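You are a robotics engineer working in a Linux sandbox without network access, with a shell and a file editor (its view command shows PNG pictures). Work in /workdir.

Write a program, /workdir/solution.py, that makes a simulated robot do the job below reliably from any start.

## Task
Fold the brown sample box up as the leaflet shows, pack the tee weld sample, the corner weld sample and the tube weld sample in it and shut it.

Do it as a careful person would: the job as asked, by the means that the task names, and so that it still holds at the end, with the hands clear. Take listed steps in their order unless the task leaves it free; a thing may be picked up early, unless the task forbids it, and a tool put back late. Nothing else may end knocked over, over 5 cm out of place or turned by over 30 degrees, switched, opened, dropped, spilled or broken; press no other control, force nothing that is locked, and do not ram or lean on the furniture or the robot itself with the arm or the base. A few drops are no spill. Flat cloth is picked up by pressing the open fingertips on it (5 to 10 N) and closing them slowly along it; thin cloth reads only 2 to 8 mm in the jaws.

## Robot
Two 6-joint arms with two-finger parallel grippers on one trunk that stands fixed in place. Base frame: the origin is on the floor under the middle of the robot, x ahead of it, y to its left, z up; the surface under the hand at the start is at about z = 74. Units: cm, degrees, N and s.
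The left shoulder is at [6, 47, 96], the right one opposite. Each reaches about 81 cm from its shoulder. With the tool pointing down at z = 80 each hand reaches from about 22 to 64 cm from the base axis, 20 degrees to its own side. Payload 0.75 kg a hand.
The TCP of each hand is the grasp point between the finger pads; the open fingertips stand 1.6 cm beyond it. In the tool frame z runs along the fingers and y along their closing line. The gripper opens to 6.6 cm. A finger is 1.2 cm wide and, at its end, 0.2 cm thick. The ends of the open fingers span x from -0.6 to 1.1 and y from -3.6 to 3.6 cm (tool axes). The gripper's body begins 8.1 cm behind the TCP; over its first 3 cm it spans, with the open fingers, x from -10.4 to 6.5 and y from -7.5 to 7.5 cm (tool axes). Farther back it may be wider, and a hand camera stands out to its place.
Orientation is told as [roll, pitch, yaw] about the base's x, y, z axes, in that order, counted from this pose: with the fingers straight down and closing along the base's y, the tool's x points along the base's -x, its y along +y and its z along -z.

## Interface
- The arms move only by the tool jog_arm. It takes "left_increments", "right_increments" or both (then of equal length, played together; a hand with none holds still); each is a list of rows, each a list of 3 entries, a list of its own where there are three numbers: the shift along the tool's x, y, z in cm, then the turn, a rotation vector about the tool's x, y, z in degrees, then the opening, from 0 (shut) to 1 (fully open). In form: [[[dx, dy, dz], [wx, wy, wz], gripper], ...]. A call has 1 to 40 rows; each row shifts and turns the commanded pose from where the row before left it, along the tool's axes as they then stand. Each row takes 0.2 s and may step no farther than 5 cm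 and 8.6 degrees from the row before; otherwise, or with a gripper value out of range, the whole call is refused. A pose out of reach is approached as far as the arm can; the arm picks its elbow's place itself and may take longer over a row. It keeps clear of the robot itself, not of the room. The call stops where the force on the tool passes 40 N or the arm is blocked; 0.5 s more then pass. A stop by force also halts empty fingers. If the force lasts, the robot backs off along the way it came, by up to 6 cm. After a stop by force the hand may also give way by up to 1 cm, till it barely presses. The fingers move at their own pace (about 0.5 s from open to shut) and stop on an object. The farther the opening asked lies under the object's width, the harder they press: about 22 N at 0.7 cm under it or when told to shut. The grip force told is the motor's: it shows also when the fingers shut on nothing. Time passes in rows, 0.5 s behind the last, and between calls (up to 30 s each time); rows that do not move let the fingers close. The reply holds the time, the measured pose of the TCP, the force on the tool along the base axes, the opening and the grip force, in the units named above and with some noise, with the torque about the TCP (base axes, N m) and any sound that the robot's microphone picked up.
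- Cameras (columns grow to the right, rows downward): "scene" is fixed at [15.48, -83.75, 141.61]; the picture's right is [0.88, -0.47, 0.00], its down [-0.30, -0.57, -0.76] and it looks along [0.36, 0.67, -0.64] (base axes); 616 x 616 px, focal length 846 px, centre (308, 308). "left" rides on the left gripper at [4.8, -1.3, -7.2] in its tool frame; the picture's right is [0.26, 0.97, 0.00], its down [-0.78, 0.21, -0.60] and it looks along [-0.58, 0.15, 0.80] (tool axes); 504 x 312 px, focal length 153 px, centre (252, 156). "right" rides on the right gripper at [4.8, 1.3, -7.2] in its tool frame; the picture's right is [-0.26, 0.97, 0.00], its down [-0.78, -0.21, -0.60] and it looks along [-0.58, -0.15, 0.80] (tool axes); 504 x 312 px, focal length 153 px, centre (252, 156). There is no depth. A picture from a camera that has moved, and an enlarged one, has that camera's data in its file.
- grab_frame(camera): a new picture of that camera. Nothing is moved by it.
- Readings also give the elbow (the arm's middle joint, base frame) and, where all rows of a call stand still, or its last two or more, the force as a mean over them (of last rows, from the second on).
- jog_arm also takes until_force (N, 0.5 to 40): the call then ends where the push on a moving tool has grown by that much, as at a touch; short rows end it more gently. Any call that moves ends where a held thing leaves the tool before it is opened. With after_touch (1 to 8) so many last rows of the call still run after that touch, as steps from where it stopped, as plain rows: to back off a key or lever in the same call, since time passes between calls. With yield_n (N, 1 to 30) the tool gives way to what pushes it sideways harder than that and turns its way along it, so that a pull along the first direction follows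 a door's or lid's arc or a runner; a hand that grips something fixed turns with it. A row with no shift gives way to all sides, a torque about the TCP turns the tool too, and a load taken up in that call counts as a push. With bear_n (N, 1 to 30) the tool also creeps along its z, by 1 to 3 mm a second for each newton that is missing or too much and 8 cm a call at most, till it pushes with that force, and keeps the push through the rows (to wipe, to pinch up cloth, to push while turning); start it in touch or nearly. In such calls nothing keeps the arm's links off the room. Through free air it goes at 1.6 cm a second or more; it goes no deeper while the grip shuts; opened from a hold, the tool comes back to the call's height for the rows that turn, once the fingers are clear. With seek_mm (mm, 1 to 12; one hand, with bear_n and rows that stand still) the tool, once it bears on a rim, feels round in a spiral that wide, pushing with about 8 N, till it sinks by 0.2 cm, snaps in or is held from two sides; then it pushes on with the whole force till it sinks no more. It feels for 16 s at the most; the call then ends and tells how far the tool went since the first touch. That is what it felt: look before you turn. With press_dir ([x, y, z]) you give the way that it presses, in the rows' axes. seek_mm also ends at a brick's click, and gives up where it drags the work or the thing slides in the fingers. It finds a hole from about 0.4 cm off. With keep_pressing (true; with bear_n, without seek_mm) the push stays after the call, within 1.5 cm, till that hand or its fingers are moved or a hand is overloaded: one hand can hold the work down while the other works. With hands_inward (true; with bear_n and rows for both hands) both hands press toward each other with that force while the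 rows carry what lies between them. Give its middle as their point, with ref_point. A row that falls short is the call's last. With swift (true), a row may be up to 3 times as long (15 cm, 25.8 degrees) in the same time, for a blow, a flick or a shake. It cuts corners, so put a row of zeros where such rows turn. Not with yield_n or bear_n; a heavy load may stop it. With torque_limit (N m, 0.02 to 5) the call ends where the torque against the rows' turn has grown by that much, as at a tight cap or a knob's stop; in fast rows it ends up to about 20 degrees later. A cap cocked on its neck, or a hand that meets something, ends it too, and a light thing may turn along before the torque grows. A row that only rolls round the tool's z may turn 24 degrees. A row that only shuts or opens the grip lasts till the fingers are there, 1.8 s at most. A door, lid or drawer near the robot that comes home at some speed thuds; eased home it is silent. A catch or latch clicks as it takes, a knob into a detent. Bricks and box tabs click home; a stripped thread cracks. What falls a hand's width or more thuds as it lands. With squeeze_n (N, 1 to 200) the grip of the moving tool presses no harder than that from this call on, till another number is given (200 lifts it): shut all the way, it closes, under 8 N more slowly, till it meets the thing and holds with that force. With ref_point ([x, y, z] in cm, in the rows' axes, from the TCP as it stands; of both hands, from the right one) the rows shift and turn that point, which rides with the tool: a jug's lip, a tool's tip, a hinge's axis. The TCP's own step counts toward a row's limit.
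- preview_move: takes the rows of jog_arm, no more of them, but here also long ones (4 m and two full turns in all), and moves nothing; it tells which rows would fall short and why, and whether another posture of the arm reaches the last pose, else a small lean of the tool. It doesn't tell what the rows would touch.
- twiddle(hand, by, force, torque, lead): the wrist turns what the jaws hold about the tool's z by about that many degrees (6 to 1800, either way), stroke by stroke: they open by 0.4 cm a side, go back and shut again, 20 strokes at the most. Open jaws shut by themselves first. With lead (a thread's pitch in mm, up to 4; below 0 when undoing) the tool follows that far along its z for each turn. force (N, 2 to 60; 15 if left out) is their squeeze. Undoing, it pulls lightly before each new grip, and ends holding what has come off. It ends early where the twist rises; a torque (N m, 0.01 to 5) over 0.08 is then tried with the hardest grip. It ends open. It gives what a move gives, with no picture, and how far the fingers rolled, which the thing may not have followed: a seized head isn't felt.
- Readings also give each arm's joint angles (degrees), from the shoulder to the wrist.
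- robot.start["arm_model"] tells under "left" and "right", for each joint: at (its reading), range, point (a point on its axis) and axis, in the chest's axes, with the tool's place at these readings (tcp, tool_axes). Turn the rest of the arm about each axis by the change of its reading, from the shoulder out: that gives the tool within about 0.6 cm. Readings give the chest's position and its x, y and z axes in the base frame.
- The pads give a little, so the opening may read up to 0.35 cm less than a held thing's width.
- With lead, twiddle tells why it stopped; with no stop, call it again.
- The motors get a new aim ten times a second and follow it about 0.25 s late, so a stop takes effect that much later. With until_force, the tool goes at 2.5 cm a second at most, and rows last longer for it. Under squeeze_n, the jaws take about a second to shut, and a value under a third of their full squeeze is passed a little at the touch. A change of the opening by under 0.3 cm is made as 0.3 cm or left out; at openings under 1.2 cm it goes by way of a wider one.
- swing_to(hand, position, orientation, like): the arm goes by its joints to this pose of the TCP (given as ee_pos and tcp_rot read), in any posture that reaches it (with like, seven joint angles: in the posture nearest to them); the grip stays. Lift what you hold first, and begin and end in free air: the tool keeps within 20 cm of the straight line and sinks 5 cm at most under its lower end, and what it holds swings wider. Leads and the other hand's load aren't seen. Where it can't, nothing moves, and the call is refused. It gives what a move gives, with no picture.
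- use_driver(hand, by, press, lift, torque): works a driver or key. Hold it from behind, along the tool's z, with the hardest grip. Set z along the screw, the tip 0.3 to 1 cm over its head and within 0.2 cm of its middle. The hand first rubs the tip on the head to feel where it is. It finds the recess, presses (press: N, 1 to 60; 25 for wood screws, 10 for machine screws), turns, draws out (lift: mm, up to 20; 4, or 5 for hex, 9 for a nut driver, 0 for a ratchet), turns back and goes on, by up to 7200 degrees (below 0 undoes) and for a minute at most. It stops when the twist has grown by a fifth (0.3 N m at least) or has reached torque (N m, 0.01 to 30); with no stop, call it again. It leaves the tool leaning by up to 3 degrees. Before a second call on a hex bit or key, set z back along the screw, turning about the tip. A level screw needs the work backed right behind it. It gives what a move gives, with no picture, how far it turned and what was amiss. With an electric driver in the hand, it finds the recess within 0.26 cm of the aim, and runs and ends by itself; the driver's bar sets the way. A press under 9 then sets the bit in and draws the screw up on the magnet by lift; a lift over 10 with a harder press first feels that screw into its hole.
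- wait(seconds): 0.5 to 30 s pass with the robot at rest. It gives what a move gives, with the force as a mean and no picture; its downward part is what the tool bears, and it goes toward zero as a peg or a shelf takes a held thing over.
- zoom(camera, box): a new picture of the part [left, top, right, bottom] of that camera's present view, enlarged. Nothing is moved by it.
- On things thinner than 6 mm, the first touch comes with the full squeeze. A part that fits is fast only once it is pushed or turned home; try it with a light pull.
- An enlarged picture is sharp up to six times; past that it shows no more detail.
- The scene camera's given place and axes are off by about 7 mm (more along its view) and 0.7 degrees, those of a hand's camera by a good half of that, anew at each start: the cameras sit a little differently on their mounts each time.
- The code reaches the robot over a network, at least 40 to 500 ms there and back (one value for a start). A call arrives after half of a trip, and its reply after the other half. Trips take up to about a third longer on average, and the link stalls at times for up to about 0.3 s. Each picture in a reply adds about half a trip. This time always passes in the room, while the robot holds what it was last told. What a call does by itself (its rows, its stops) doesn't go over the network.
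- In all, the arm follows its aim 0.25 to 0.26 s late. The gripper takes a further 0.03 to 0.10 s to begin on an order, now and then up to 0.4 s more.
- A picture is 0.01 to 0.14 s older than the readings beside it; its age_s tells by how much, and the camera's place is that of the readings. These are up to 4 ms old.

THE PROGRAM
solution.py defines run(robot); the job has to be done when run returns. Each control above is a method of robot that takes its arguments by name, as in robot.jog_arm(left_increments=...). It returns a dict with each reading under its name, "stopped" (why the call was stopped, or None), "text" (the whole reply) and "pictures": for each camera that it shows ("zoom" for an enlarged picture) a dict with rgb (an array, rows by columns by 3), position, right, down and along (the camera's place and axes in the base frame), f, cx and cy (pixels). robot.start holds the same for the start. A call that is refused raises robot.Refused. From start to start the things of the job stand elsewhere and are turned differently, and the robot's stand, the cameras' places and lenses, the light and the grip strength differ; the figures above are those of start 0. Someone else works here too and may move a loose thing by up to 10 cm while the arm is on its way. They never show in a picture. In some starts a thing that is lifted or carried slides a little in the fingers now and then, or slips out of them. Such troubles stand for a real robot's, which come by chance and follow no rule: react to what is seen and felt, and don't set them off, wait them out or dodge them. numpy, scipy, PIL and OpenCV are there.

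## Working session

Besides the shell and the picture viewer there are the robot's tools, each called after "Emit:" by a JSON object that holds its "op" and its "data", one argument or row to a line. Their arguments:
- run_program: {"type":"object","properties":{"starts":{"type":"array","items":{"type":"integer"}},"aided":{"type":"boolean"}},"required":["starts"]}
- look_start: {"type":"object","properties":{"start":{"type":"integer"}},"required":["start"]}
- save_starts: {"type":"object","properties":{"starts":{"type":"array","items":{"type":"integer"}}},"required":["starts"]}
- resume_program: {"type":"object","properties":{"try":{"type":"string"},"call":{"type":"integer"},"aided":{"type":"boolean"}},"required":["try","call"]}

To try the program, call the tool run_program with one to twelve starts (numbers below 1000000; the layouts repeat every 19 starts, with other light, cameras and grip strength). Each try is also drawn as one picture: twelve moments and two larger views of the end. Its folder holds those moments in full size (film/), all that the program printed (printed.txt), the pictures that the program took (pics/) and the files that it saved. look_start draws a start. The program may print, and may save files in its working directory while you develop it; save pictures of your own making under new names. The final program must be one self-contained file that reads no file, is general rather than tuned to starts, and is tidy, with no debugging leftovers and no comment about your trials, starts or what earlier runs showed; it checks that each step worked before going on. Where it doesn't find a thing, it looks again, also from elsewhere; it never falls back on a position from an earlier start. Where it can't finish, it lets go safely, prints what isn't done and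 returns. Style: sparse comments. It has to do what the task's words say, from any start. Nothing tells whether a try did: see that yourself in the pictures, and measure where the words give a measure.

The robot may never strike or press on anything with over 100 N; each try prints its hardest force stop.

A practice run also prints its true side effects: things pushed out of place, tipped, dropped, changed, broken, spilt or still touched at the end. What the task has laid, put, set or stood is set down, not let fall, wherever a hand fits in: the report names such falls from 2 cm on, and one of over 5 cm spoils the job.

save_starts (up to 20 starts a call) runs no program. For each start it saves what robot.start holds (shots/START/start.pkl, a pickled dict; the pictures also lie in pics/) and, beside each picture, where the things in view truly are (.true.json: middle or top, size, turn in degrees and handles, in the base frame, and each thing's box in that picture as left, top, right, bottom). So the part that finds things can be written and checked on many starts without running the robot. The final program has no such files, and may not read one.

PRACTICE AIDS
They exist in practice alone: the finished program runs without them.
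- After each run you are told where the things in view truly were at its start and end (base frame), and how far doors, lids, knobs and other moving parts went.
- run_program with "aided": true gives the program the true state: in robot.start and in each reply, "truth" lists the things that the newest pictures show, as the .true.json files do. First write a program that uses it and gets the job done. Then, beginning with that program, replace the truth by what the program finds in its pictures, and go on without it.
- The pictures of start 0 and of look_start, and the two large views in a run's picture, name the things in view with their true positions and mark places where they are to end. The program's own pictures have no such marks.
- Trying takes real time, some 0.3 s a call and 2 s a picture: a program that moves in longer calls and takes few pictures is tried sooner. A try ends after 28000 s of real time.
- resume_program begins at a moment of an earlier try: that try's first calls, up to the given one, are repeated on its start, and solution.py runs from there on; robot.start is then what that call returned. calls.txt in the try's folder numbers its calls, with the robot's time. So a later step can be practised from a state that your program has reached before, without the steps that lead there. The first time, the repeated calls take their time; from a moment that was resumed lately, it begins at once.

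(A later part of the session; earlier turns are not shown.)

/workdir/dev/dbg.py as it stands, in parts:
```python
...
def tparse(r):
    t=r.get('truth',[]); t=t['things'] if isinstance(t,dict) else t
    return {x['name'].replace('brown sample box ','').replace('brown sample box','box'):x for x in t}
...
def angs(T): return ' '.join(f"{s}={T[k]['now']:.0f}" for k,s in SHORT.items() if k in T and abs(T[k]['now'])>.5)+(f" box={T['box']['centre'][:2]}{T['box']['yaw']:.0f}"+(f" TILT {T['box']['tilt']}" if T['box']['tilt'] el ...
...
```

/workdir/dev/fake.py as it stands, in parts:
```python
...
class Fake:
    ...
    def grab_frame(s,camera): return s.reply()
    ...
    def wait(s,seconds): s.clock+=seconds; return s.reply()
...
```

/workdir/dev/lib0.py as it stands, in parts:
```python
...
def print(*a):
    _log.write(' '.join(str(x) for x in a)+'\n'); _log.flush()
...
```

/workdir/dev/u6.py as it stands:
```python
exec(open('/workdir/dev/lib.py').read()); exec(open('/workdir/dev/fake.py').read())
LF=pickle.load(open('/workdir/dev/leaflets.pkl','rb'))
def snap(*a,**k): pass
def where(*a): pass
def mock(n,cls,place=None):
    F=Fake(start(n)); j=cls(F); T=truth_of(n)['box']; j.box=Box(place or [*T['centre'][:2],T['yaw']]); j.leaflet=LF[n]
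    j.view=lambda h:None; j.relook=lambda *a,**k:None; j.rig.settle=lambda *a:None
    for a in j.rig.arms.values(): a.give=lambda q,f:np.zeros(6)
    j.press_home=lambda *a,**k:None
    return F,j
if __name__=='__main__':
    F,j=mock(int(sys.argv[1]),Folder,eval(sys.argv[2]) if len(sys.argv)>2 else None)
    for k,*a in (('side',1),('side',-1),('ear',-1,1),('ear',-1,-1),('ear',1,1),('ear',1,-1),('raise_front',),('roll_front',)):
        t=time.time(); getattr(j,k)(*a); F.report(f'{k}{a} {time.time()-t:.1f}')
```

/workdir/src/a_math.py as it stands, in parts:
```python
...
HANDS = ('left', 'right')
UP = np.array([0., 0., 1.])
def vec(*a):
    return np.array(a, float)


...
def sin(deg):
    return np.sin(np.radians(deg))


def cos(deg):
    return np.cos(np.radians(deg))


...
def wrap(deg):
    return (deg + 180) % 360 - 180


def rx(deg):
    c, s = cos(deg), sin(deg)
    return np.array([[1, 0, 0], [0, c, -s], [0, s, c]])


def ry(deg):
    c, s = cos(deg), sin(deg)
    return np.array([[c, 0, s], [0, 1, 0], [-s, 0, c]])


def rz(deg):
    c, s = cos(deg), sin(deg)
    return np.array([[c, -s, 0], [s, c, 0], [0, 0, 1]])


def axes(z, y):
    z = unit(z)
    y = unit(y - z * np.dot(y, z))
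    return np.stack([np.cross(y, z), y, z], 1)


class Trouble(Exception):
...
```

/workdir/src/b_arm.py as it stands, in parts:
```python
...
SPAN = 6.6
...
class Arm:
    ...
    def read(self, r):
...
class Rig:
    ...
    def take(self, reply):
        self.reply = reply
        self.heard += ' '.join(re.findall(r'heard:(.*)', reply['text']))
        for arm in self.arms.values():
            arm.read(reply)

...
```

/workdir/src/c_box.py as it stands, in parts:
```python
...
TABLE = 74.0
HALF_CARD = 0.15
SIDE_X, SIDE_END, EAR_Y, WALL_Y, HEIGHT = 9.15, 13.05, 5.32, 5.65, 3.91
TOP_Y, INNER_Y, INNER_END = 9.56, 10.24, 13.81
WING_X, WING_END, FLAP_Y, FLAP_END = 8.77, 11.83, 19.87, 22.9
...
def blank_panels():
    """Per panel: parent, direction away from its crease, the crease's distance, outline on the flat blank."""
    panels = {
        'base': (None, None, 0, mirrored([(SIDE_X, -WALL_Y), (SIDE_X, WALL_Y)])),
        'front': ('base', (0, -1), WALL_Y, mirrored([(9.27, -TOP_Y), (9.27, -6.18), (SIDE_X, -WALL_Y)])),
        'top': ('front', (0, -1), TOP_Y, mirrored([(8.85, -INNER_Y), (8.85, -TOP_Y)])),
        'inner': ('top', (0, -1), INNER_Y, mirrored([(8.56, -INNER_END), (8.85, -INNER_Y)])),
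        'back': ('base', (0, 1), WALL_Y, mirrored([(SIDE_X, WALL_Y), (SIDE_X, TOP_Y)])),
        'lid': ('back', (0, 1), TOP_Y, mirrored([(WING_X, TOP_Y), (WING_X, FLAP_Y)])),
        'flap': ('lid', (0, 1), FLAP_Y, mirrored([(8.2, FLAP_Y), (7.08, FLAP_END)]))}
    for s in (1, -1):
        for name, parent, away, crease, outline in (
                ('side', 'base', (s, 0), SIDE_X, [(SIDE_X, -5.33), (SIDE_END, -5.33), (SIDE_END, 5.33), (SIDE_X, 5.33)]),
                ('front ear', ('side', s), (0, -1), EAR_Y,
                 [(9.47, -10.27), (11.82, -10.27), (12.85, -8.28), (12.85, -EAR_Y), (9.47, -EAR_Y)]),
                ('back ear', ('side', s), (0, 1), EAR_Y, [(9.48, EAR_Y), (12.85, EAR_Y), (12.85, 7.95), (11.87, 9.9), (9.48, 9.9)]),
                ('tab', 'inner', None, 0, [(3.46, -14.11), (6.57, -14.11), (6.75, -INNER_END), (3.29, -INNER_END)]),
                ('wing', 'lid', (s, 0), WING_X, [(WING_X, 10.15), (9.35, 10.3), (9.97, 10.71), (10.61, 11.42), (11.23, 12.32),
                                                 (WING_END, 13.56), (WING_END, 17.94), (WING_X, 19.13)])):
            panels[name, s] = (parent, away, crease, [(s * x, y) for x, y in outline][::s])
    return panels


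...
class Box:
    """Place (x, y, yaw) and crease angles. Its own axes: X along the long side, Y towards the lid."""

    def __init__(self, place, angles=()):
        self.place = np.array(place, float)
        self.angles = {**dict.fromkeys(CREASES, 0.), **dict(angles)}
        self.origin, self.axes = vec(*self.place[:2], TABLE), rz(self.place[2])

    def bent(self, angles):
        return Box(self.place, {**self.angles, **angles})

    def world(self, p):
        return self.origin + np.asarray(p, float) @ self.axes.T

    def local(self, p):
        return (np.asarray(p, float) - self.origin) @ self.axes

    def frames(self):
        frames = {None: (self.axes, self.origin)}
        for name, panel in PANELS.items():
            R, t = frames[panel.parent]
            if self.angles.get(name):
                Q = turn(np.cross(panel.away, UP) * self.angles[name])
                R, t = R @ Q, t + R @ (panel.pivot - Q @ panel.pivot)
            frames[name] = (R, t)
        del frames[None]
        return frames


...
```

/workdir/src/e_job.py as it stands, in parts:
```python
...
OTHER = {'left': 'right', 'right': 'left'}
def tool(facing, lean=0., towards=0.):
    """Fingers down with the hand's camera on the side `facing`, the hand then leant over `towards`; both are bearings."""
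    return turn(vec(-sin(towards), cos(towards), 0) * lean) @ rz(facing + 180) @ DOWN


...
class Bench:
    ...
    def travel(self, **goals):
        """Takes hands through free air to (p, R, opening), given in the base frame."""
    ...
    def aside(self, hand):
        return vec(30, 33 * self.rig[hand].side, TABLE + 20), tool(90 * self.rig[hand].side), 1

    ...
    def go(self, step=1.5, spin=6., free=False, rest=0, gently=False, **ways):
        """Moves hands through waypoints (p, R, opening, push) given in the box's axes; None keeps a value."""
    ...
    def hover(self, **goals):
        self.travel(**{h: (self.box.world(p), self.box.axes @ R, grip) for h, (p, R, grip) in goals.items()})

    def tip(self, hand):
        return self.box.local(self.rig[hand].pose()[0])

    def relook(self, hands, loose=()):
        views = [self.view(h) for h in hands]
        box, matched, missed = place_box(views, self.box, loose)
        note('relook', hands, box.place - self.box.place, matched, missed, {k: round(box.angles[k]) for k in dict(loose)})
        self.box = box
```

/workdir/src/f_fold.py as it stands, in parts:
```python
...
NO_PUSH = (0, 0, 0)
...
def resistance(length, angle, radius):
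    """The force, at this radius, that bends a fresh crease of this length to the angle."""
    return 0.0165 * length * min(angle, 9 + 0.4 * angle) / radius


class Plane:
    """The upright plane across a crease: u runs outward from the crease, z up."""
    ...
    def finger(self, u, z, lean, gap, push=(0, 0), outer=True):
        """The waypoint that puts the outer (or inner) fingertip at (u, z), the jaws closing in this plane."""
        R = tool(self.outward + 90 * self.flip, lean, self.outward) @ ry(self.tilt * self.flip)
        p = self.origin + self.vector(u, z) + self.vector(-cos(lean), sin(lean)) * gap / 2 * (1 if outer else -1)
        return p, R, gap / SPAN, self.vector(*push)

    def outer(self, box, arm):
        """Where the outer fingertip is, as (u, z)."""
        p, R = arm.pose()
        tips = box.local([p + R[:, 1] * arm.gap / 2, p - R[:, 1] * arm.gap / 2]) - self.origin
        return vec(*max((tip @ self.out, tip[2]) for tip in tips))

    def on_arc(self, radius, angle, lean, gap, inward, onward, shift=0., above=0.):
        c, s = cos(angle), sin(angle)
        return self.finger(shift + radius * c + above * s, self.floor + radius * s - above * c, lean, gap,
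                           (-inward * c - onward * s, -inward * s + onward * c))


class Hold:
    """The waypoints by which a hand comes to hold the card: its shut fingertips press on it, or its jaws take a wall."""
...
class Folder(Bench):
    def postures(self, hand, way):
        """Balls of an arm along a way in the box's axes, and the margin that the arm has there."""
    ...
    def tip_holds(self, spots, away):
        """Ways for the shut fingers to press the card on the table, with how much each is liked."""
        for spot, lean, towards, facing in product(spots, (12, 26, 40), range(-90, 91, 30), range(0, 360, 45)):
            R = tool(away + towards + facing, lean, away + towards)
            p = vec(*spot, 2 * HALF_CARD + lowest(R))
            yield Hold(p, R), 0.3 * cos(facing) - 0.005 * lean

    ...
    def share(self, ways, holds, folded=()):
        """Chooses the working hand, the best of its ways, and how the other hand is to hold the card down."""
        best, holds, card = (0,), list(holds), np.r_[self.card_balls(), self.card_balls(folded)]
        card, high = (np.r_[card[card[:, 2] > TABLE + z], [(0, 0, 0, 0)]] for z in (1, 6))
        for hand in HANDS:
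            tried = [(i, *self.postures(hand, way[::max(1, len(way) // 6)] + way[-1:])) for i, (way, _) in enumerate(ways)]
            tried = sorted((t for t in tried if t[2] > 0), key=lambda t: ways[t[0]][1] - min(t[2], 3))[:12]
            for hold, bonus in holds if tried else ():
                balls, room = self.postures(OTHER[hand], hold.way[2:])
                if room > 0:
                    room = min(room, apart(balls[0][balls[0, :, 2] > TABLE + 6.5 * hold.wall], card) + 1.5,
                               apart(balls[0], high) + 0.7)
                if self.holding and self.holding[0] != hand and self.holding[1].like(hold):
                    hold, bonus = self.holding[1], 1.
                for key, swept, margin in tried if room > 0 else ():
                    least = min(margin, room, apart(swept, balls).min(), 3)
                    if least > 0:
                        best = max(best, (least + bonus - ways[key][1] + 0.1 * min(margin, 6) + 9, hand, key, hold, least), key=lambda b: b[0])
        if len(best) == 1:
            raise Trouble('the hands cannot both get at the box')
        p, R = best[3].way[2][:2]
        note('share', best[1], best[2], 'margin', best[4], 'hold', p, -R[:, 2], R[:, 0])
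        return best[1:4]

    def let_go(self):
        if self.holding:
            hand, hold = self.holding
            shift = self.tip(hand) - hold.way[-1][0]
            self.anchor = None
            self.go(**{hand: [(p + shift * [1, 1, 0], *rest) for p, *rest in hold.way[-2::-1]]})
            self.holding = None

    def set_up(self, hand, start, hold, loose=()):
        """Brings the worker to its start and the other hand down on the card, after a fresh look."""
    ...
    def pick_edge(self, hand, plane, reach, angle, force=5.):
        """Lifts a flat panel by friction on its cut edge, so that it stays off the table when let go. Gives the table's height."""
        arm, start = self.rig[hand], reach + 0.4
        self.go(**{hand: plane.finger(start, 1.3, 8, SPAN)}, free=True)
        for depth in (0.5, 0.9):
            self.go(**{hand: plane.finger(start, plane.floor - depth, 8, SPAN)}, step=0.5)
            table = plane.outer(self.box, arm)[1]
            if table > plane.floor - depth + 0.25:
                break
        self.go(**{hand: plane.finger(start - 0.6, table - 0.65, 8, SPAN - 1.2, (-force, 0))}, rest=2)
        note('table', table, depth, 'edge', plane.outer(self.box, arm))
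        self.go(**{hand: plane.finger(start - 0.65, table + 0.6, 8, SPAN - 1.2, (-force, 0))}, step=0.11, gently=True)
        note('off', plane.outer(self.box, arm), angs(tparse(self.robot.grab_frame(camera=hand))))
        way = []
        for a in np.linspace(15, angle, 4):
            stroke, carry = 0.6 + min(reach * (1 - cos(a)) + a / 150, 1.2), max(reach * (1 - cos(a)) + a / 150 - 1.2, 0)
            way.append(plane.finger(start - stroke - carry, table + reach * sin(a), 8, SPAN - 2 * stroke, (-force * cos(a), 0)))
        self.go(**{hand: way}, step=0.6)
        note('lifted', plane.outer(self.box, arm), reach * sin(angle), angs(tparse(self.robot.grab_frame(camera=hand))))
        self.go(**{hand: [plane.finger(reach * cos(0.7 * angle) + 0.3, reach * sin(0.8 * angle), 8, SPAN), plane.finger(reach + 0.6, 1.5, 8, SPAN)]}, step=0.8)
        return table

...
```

```bash
cd /workdir; python3 - <<'EOF'
p='src/c_box.py'; s=open(p).read()
s=s.replace("'base': (None, None, 0, mirrored","'base': (None, (0, -1), -WALL_Y, mirrored")
s=s.replace("'back': ('base', (0, 1), WALL_Y","'back': (None, (0, 1), WALL_Y")
s=s.replace('''Its own axes: X along the long side, Y towards the lid."""''','''Its own axes: X along the long side, Y towards the lid.
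    The angles of the base and the back wall both count from the table, about the crease between them."""''')
open(p,'w').write(s)
EOF
cat > src/g_lid.py <<'EOF'
# ---------------------------------------------------------------- the lid

def on_lid(back, lid, x, radius):
    """A point of the lid's outer face, this far from its crease, and the way into the lid there."""
    R, t = Box((0, 0, 0), {'back': back, 'lid': lid}).frames()['lid']
    return R @ vec(x, TOP_Y + radius, 0) + t - UP * TABLE, R[:, 2]


class Lidder(Folder):
    def alone(self, ways):
        """Chooses the hand and the way for a step that needs no second hand."""
        score, hand, i = max((min(margin, 3) - cost if margin > 0 else -99, h, i) for h in HANDS for i, (way, cost) in enumerate(ways)
                             for margin in [self.postures(h, way)[1]])
        if score == -99:
            raise Trouble('neither hand can get at the box')
        note('share', hand, i, score)
        return hand, i

    def tilt_way(self, tilts, target, s, flip, lean):
        """The jaws hold a side and turn the tray about the back wall's crease; then they slide the box to the target."""
        pivot, R = vec(0, WALL_Y, HALF_CARD), tool(90 * flip, lean, -90)
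        angles = np.concatenate([np.linspace(a, b, 5) for a, b in zip(tilts, tilts[1:])])
        way = [(pivot + rx(-a) @ (vec(s * SIDE_X, 3, 1.6) - pivot) + UP * 0.1, rx(-a) @ R, 0, NO_PUSH) for a in angles]
        p, R = way[-1][:2]
        change = np.r_[target[:2] - self.box.place[:2], wrap(target[2] - self.box.place[2])]
        boxes = [Box(self.box.place + change * t) for t in np.linspace(0.2, 1, 5)]
        return way + [(self.box.local(box.world(p)), self.box.axes.T @ box.axes @ R, 0, NO_PUSH) for box in boxes]

    def tilt(self, tilts, target):
        tilts = [self.box.angles['base'], *tilts]
        kinds = list(product((1, -1), (1, -1), (40, 35, 30, 20)))
        hand, i = self.alone([(self.tilt_way(tilts, target, *k), abs(k[2] - 35) / 20) for k in kinds])
        p, R = self.tilt_way(tilts, target, *kinds[i])[0][:2]
        clear = UP * 7 + vec(0, 1, 0) * sin(tilts[0])
        self.let_go()
        self.travel(**{OTHER[hand]: self.aside(OTHER[hand])})
        self.hover(**{hand: (p + clear, R, 0.45)})
        self.relook([hand])
        way = self.tilt_way(tilts, target, *kinds[i])
        self.go(**{hand: (p, R, 0.45)}, free=True)
        self.go(**{hand: way[0]}, rest=4)
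        self.go(**{hand: way[1:5]}, spin=4, rest=50 * (tilts[1] > 80))
        snap(self, (0, 8, 5), 15, 'peak'); where(self, hand)
        self.go(**{hand: way[5:]}, step=1.2, spin=4, rest=2)
        self.box = Box(target, {**self.box.angles, 'base': tilts[-1], 'back': 0 if tilts[-1] else 46})
        self.go(**{hand: (None, None, 0.45)}, rest=3)
        self.go(**{hand: (self.tip(hand) + UP * 8,)})
        self.relook(HANDS, {'base': 10} if tilts[-1] else {'back': 10, 'lid': 5})
        snap(self, (0, 8, 5), 15, 'rest')

    def flat_way(self, plane, reach, peak):
        way = [plane.finger(reach + 0.5, plane.floor, 8, SPAN)]
        for a, below, force in ((7, 0.4, 2), (14, 0.5, 3), (22, 0.6, 3.5), (32, 0.7, 3.5), (45, 0.85, 3.5), (60, 0.9, 3), (75, 0.9, 3)):
            way.append(plane.finger(reach * cos(a) + 0.15 * sin(a) - 0.14 * below, plane.floor + reach * sin(a) - below, 8, SPAN, (-force, 0)))
        return way + [plane.on_arc(2.1, a, 8, np.interp(a, (90, 130), (SPAN, 3)), 0, 3.5, 0, -0.15) for a in np.linspace(90, peak, 6)]

    def lid_plan(self, name, peak):
        if name == 'flap':
            lines = [((x, FLAP_Y), 90, [(x, 10.8), (x, 12.5)]) for x in (0, -4, 4)]
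        else:
            s = name[1]
            lines = [((s * WING_X, 15.7), 90 - 90 * s, [(-s * x, 15.7) for x in (2, 5, 7.5)])]
        options = []
        for origin, outward, spots in lines:
            planes = [Plane(origin, outward, flip, tilt) for flip in (1, -1) for tilt in (0, 10, -10, 20, -20)]
            try:
                hand, i, hold = self.share([(self.flat_way(p, 3.05, peak), abs(p.tilt) / 25) for p in planes], self.tip_holds(spots, outward + 180))
                options.append((self.margin - abs(origin[0]) / 20, hand, planes[i], hold))
            except Trouble:
                pass
        if not options:
            raise Trouble('the hands cannot both get at the box')
        return max(options, key=lambda o: o[0])[1:]

    def lid_edge(self, name, peak=172):
        hand, plane, hold = self.lid_plan(name, peak)
        reach = 3.05
        self.set_up(hand, plane.finger(reach + 0.5, 5, 8, SPAN)[:3], hold, {'base': 5})
        self.pick_edge(hand, plane, reach, 34, 7)
        way = self.flat_way(plane, reach, peak)
        self.go(**{hand: way[0]}, step=0.6)
        snap(self, (*plane.origin[:2], 2), 10, 'low'); where(self)
        self.go(**{hand: way[1:]}, step=0.5)
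        self.go(**{hand: plane.on_arc(2.1, peak, 8, 3, 0, 12 if peak > 160 else 6, 0, -0.15)}, rest=10)
        snap(self, (*plane.origin[:2], 2), 10, 'peak'); where(self)
        self.go(**{hand: [plane.on_arc(2.3, a, 8, 4, 0, 0, 0, -0.15) for a in np.linspace(peak - 15, 0.5 * peak, 4)] + [plane.finger(2, z, 8, 4) for z in (3.5, 7)]})
        self.box = self.box.bent({name: 0.6 * peak - 3})
        self.relook(HANDS, {name: 12, 'base': 5})
        snap(self, (*plane.origin[:2], 2), 10, 'rest')

    def shut_way(self, x, facing, tilt):
        """The shut fingertips push the lid close to its crease, which brings the back wall up first, and end on its front edge."""
        behind = on_lid(self.box.angles['back'], self.box.angles['lid'], x, FLAP_Y - TOP_Y)[0]
        R = tool(facing, 32, 90) @ ry(tilt)
        way = [(behind + vec(0, 3, 4), R, 0, NO_PUSH), (behind + vec(0, 0, -4), R, 0, NO_PUSH)]
        for back, lid, radius, lean in ((62, 10, 3.5, 32), (88, 22, 3.2, 32), (90, 40, 3.2, 25), (90, 58, 3.5, 18), (90, 72, 4.5, 12), (90, 82, 6.5, 8), (90, 90, 9, 5)):
            p, inward = on_lid(back, lid, x, radius)
            way.append((p - inward * 0.15, tool(facing, lean, 90) @ ry(tilt), 0, inward * resistance(17.5, lid, radius)))
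        return way

    def shut(self):
        kinds = list(product((0,), (0, 180), (0, 15, -15, 30, -30)))
        stops = [(Hold(vec(x, -6.4, 1), tool(f, 40, t), 0), 0) for x in (0,) for f in range(0, 360, 45) for t in (-130, -110, -90, -70, -50)]
        hand, i, hold = self.share([(self.shut_way(*k)[:-2], abs(k[2]) / 40) for k in kinds], stops)
        way = self.shut_way(*kinds[i])
        self.set_up(hand, way[0][:3], hold, {'back': 5, 'lid': 5})
        self.rig.heard = ''
        for k, part in enumerate([way[1:3], way[3:4], way[4:5], way[5:6], way[6:7], way[7:8], way[8:]]):
            if k == 5:
                other = self.holding[0]
                self.anchor = self.holding = None
                self.go(**{other: (self.tip(other) + vec(0, -5, 3),)})
            self.go(**{hand: part}, step=0.6, rest=2)
            snap(self, (0, 3, 5), 13, k); where(self, hand)
        for force in (6, 12, 20, 28):
            self.go(**{hand: (None, None, None, (0, 0, -force))}, rest=5)
            snap(self, (0, 3, 5), 13, force); where(self, hand)
            if 'click' in self.rig.heard:
                break
        self.go(**{hand: [(None, None, None, NO_PUSH), (way[-1][0] + UP * 12,)]})
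        for _ in range(3):
            snap(self, (0, 3, 5), 13, 'after')
            self.rig.take(self.robot.wait(seconds=10))


EOF
python3 - <<'EOF'
p='/workdir/src/f_fold.py'; s=open(p).read()
s=s.replace("        return best[1:4]\n","        self.margin = best[4]\n        return best[1:4]\n")
s=s.replace('''        note('off', plane.outer(self.box, arm), angs(tparse(self.robot.grab_frame(camera=hand))))\n''','''        note('off', plane.outer(self.box, arm))\n''')
s=s.replace("for a in np.linspace(15, angle, 4):","for a in np.linspace(20, angle, 3):")
open(p,'w').write(s)
EOF
cat > dev/w1.py <<'EOF'
exec(open('/workdir/dev/u6.py').read().split("if __name__")[0])
F,j=mock(int(sys.argv[1]),Lidder,(36,-12,-20))
A={k: 90 for k in ('front', 'top', 'inner', ('side', 1), ('side', -1), ('front ear', 1), ('front ear', -1),('back ear',1),('back ear',-1))}
def note(*a): pass
def best(n):
    try: j.lid_plan(n,172); return j.margin
    except Trouble: return -1
for yaw in eval(sys.argv[2]):
  print('yaw',yaw)
  for x in (34,38,42):
    row=[]
    for y in (-6,0,6):
        c=vec(x,y,0)-rz(yaw)@vec(0,15.5,0)
        j.box=Box((*c[:2],yaw),{**A,'base':42}); row.append('(%2.0f,%3.0f)'%tuple(c[:2])+''.join('.' if v<0 else str(int(min(v,9))) for v in map(best,(('wing',1),('wing',-1),'flap'))))
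    print(x,*row,flush=True)
EOF
time (python3 dev/w1.py 8 "(-10,-30)" > /tmp/a.txt & python3 dev/w1.py 8 "(-50,-70)" > /tmp/b.txt; wait); cat /tmp/a.txt /tmp/b.txt
```

```text
yaw -10
34 (31,-21)2.1 (31,-15)2.0 (31, -9)1.1
38 (35,-21)320 (35,-15)210 (35, -9)120
42 (39,-21)220 (39,-15).10 (39, -9).30
yaw -30
34 (26,-19)220 (26,-13)220 (26, -7)220
38 (30,-19)330 (30,-13)220 (30, -7)220
42 (34,-19)320 (34,-13)320 (34, -7)010
yaw -50
34 (22,-16)231 (22,-10)230 (22, -4)230
38 (26,-16)330 (26,-10)230 (26, -4)330
42 (30,-16)320 (30,-10)330 (30, -4)220
yaw -70
34 (19,-11)231 (19, -5)231 (19,  1)330
38 (23,-11)231 (23, -5)231 (23,  1)330
42 (27,-11)321 (27, -5)230 (27,  1)330
real	0m50.211s
user	1m33.501s
sys	0m0.236s
```

```bash
cd /workdir && ls && wc -l src/*.py dev/*.py && cat src/g_lid.py && cat dev/f3.py
```

```text
__pycache__
dev
pics
runs
shots
solution.py
src
start0
    67 src/a_math.py
   243 src/b_arm.py
    97 src/c_box.py
   231 src/d_sight.py
   190 src/e_job.py
   361 src/f_fold.py
   125 src/g_lid.py
    21 dev/base.py
    12 dev/blank.py
    67 dev/dbg.py
    28 dev/e1.py
    18 dev/e10.py
    36 dev/e11.py
    13 dev/e2.py
    24 dev/e3.py
    23 dev/e4.py
    19 dev/e5.py
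    15 dev/e6.py
    27 dev/e7.py
    19 dev/e8.py
    20 dev/e9.py
     9 dev/f1.py
    21 dev/f2.py
    23 dev/f3.py
    18 dev/f4.py
    11 dev/f5.py
    25 dev/fake.py
    31 dev/g1.py
   173 dev/g_lid_air.py
    15 dev/geom.py
    32 dev/kin.py
    21 dev/lib.py
    68 dev/lib0.py
    10 dev/mock.py
    13 dev/mont.py
    20 dev/outl.py
    43 dev/pnp.py
    26 dev/rect.py
     8 dev/t1.py
    17 dev/t10.py
    11 dev/t11.py
    22 dev/t2.py
    13 dev/t3.py
    23 dev/t4.py
    11 dev/t5.py
    37 dev/t6.py
     8 dev/t7.py
    19 dev/t8.py
    17 dev/t9.py
    15 dev/top.py
    16 dev/u1.py
    14 dev/u2.py
     8 dev/u3.py
     7 dev/u4.py
    12 dev/u5.py
    14 dev/u6.py
    13 dev/u7.py
    17 dev/v1.py
     5 dev/v2.py
    15 dev/w1.py
     9 dev/w2.py
    16 dev/w3.py
  2562 total
# ---------------------------------------------------------------- the lid

def on_lid(back, lid, x, radius):
    """A point of the lid's outer face, this far from its crease, and the way into the lid there."""
    R, t = Box((0, 0, 0), {'back': back, 'lid': lid}).frames()['lid']
    return R @ vec(x, TOP_Y + radius, 0) + t - UP * TABLE, R[:, 2]


class Lidder(Folder):
    def alone(self, ways):
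        """Chooses the hand and the way for a step that needs no second hand."""
        score, hand, i = max((min(margin, 3) - cost if margin > 0 else -99, h, i) for h in HANDS for i, (way, cost) in enumerate(ways)
                             for margin in [self.postures(h, way)[1]])
        if score == -99:
            raise Trouble('neither hand can get at the box')
        note('share', hand, i, score)
        return hand, i

    def tilt_way(self, tilts, target, s, flip, lean):
        """The jaws hold a side and turn the tray about the back wall's crease; then they slide the box to the target."""
        pivot, R = vec(0, WALL_Y, HALF_CARD), tool(90 * flip, lean, -90)
        angles = np.concatenate([np.linspace(a, b, 5) for a, b in zip(tilts, tilts[1:])])
        way = [(pivot + rx(-a) @ (vec(s * SIDE_X, 3, 1.6) - pivot) + UP * 0.1, rx(-a) @ R, 0, NO_PUSH) for a in angles]
        p, R = way[-1][:2]
        change = np.r_[target[:2] - self.box.place[:2], wrap(target[2] - self.box.place[2])]
        boxes = [Box(self.box.place + change * t) for t in np.linspace(0.2, 1, 5)]
        return way + [(self.box.local(box.world(p)), self.box.axes.T @ box.axes @ R, 0, NO_PUSH) for box in boxes]

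    def tilt(self, tilts, target):
        tilts = [self.box.angles['base'], *tilts]
        kinds = list(product((1, -1), (1, -1), (40, 35, 30, 20)))
        hand, i = self.alone([(self.tilt_way(tilts, target, *k), abs(k[2] - 35) / 20) for k in kinds])
        p, R = self.tilt_way(tilts, target, *kinds[i])[0][:2]
        clear = UP * 7 + vec(0, 1, 0) * sin(tilts[0])
        self.let_go()
        self.travel(**{OTHER[hand]: self.aside(OTHER[hand])})
        self.hover(**{hand: (p + clear, R, 0.45)})
        self.relook([hand])
        way = self.tilt_way(tilts, target, *kinds[i])
        self.go(**{hand: (p, R, 0.45)}, free=True)
        self.go(**{hand: way[0]}, rest=4)
        self.go(**{hand: way[1:5]}, spin=4, rest=50 * (tilts[1] > 80))
        snap(self, (0, 8, 5), 15, 'peak'); where(self, hand)
        self.go(**{hand: way[5:]}, step=1.2, spin=4, rest=2)
        self.box = Box(target, {**self.box.angles, 'base': tilts[-1], 'back': 0 if tilts[-1] else 46})
        self.go(**{hand: (None, None, 0.45)}, rest=3)
        self.go(**{hand: (self.tip(hand) + UP * 8,)})
        self.relook(HANDS, {'base': 10} if tilts[-1] else {'back': 10, 'lid': 5})
        snap(self, (0, 8, 5), 15, 'rest')

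    def flat_way(self, plane, reach, peak):
        way = [plane.finger(reach + 0.5, plane.floor, 8, SPAN)]
        for a, below, force in ((7, 0.4, 2), (14, 0.5, 3), (22, 0.6, 3.5), (32, 0.7, 3.5), (45, 0.85, 3.5), (60, 0.9, 3), (75, 0.9, 3)):
            way.append(plane.finger(reach * cos(a) + 0.15 * sin(a) - 0.14 * below, plane.floor + reach * sin(a) - below, 8, SPAN, (-force, 0)))
        return way + [plane.on_arc(2.1, a, 8, np.interp(a, (90, 130), (SPAN, 3)), 0, 3.5, 0, -0.15) for a in np.linspace(90, peak, 6)]

    def lid_plan(self, name, peak):
        if name == 'flap':
            lines = [((x, FLAP_Y), 90, [(x, 10.8), (x, 12.5)]) for x in (0, -4, 4)]
        else:
            s = name[1]
            lines = [((s * WING_X, 15.7), 90 - 90 * s, [(-s * x, 15.7) for x in (2, 5, 7.5)])]
        options = []
        for origin, outward, spots in lines:
            planes = [Plane(origin, outward, flip, tilt) for flip in (1, -1) for tilt in (0, 10, -10, 20, -20)]
            try:
                hand, i, hold = self.share([(self.flat_way(p, 3.05, peak), abs(p.tilt) / 25) for p in planes], self.tip_holds(spots, outward + 180))
                options.append((self.margin - abs(origin[0]) / 20, hand, planes[i], hold))
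            except Trouble:
                pass
        if not options:
            raise Trouble('the hands cannot both get at the box')
        return max(options, key=lambda o: o[0])[1:]

    def lid_edge(self, name, peak=172):
        hand, plane, hold = self.lid_plan(name, peak)
        reach = 3.05
        self.set_up(hand, plane.finger(reach + 0.5, 5, 8, SPAN)[:3], hold, {'base': 5})
        self.pick_edge(hand, plane, reach, 34, 7)
        way = self.flat_way(plane, reach, peak)
        self.go(**{hand: way[0]}, step=0.6)
        snap(self, (*plane.origin[:2], 2), 10, 'low'); where(self)
        self.go(**{hand: way[1:]}, step=0.5)
        self.go(**{hand: plane.on_arc(2.1, peak, 8, 3, 0, 12 if peak > 160 else 6, 0, -0.15)}, rest=10)
        snap(self, (*plane.origin[:2], 2), 10, 'peak'); where(self)
        self.go(**{hand: [plane.on_arc(2.3, a, 8, 4, 0, 0, 0, -0.15) for a in np.linspace(peak - 15, 0.5 * peak, 4)] + [plane.finger(2, z, 8, 4) for z in (3.5, 7)]})
        self.box = self.box.bent({name: 0.6 * peak - 3})
        self.relook(HANDS, {name: 12, 'base': 5})
        snap(self, (*plane.origin[:2], 2), 10, 'rest')

    def shut_way(self, x, facing, tilt):
        """The shut fingertips push the lid close to its crease, which brings the back wall up first, and end on its front edge."""
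        behind = on_lid(self.box.angles['back'], self.box.angles['lid'], x, FLAP_Y - TOP_Y)[0]
        R = tool(facing, 32, 90) @ ry(tilt)
        way = [(behind + vec(0, 3, 4), R, 0, NO_PUSH), (behind + vec(0, 0, -4), R, 0, NO_PUSH)]
        for back, lid, radius, lean in ((62, 10, 3.5, 32), (88, 22, 3.2, 32), (90, 40, 3.2, 25), (90, 58, 3.5, 18), (90, 72, 4.5, 12), (90, 82, 6.5, 8), (90, 90, 9, 5)):
            p, inward = on_lid(back, lid, x, radius)
            way.append((p - inward * 0.15, tool(facing, lean, 90) @ ry(tilt), 0, inward * resistance(17.5, lid, radius)))
        return way

    def shut(self):
        kinds = list(product((0,), (0, 180), (0, 15, -15, 30, -30)))
        stops = [(Hold(vec(x, -6.4, 1), tool(f, 40, t), 0), 0) for x in (0,) for f in range(0, 360, 45) for t in (-130, -110, -90, -70, -50)]
        hand, i, hold = self.share([(self.shut_way(*k)[:-2], abs(k[2]) / 40) for k in kinds], stops)
        way = self.shut_way(*kinds[i])
        self.set_up(hand, way[0][:3], hold, {'back': 5, 'lid': 5})
        self.rig.heard = ''
        for k, part in enumerate([way[1:3], way[3:4], way[4:5], way[5:6], way[6:7], way[7:8], way[8:]]):
            if k == 5:
                other = self.holding[0]
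                self.anchor = self.holding = None
                self.go(**{other: (self.tip(other) + vec(0, -5, 3),)})
            self.go(**{hand: part}, step=0.6, rest=2)
            snap(self, (0, 3, 5), 13, k); where(self, hand)
        for force in (6, 12, 20, 28):
            self.go(**{hand: (None, None, None, (0, 0, -force))}, rest=5)
            snap(self, (0, 3, 5), 13, force); where(self, hand)
            if 'click' in self.rig.heard:
                break
        self.go(**{hand: [(None, None, None, NO_PUSH), (way[-1][0] + UP * 12,)]})
        for _ in range(3):
            snap(self, (0, 3, 5), 13, 'after')
            self.rig.take(self.robot.wait(seconds=10))


def carry(self,hand,target,x=0,flip=1):
    self.let_go()
    R=tool(90*flip-90,0,0)
    self.travel(**{OTHER[hand]:self.aside(OTHER[hand])})
    self.hover(**{hand:(vec(x,-5.3,7),R,0.5)})
    self.relook([hand])
    self.go(**{hand:[(vec(x,-5.3,1.6),R,0.5),(None,None,0)]},rest=3,step=1)
    start=self.box; change=np.r_[target[:2]-start.place[:2],wrap(target[2]-start.place[2])]
    boxes=[Box(start.place+change*t) for t in np.linspace(0,1,9)]
    self.rig.move({hand:[(b.world((x,-5.3,1.6)),b.axes@R) for b in boxes]},step=1,spin=4,rest=2)
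    self.box=Box(target,start.angles)
    self.go(**{hand:[(None,None,.5),(None,),(None,),(vec(x,-5.3,8),)]})
    self.relook(HANDS); snap(self,tag='carried')
@guard
def run(j):
    j.box=j.box.bent({k: 90 for k in ('front', 'top', 'inner', ('side', 1), ('side', -1), ('front ear', 1), ('front ear', -1),('back ear',1),('back ear',-1))})
    j.raise_back(); save(j,'back')
    carry(j,'right',vec(32,7,-17)); save(j,'placed')
    j.wing(-1); save(j,'w1')
    j.wing(1); save(j,'w2')
    j.flap_twist(); save(j,'twist')
    j.flap_pinch(); save(j,'flap')
    j.shut()
```

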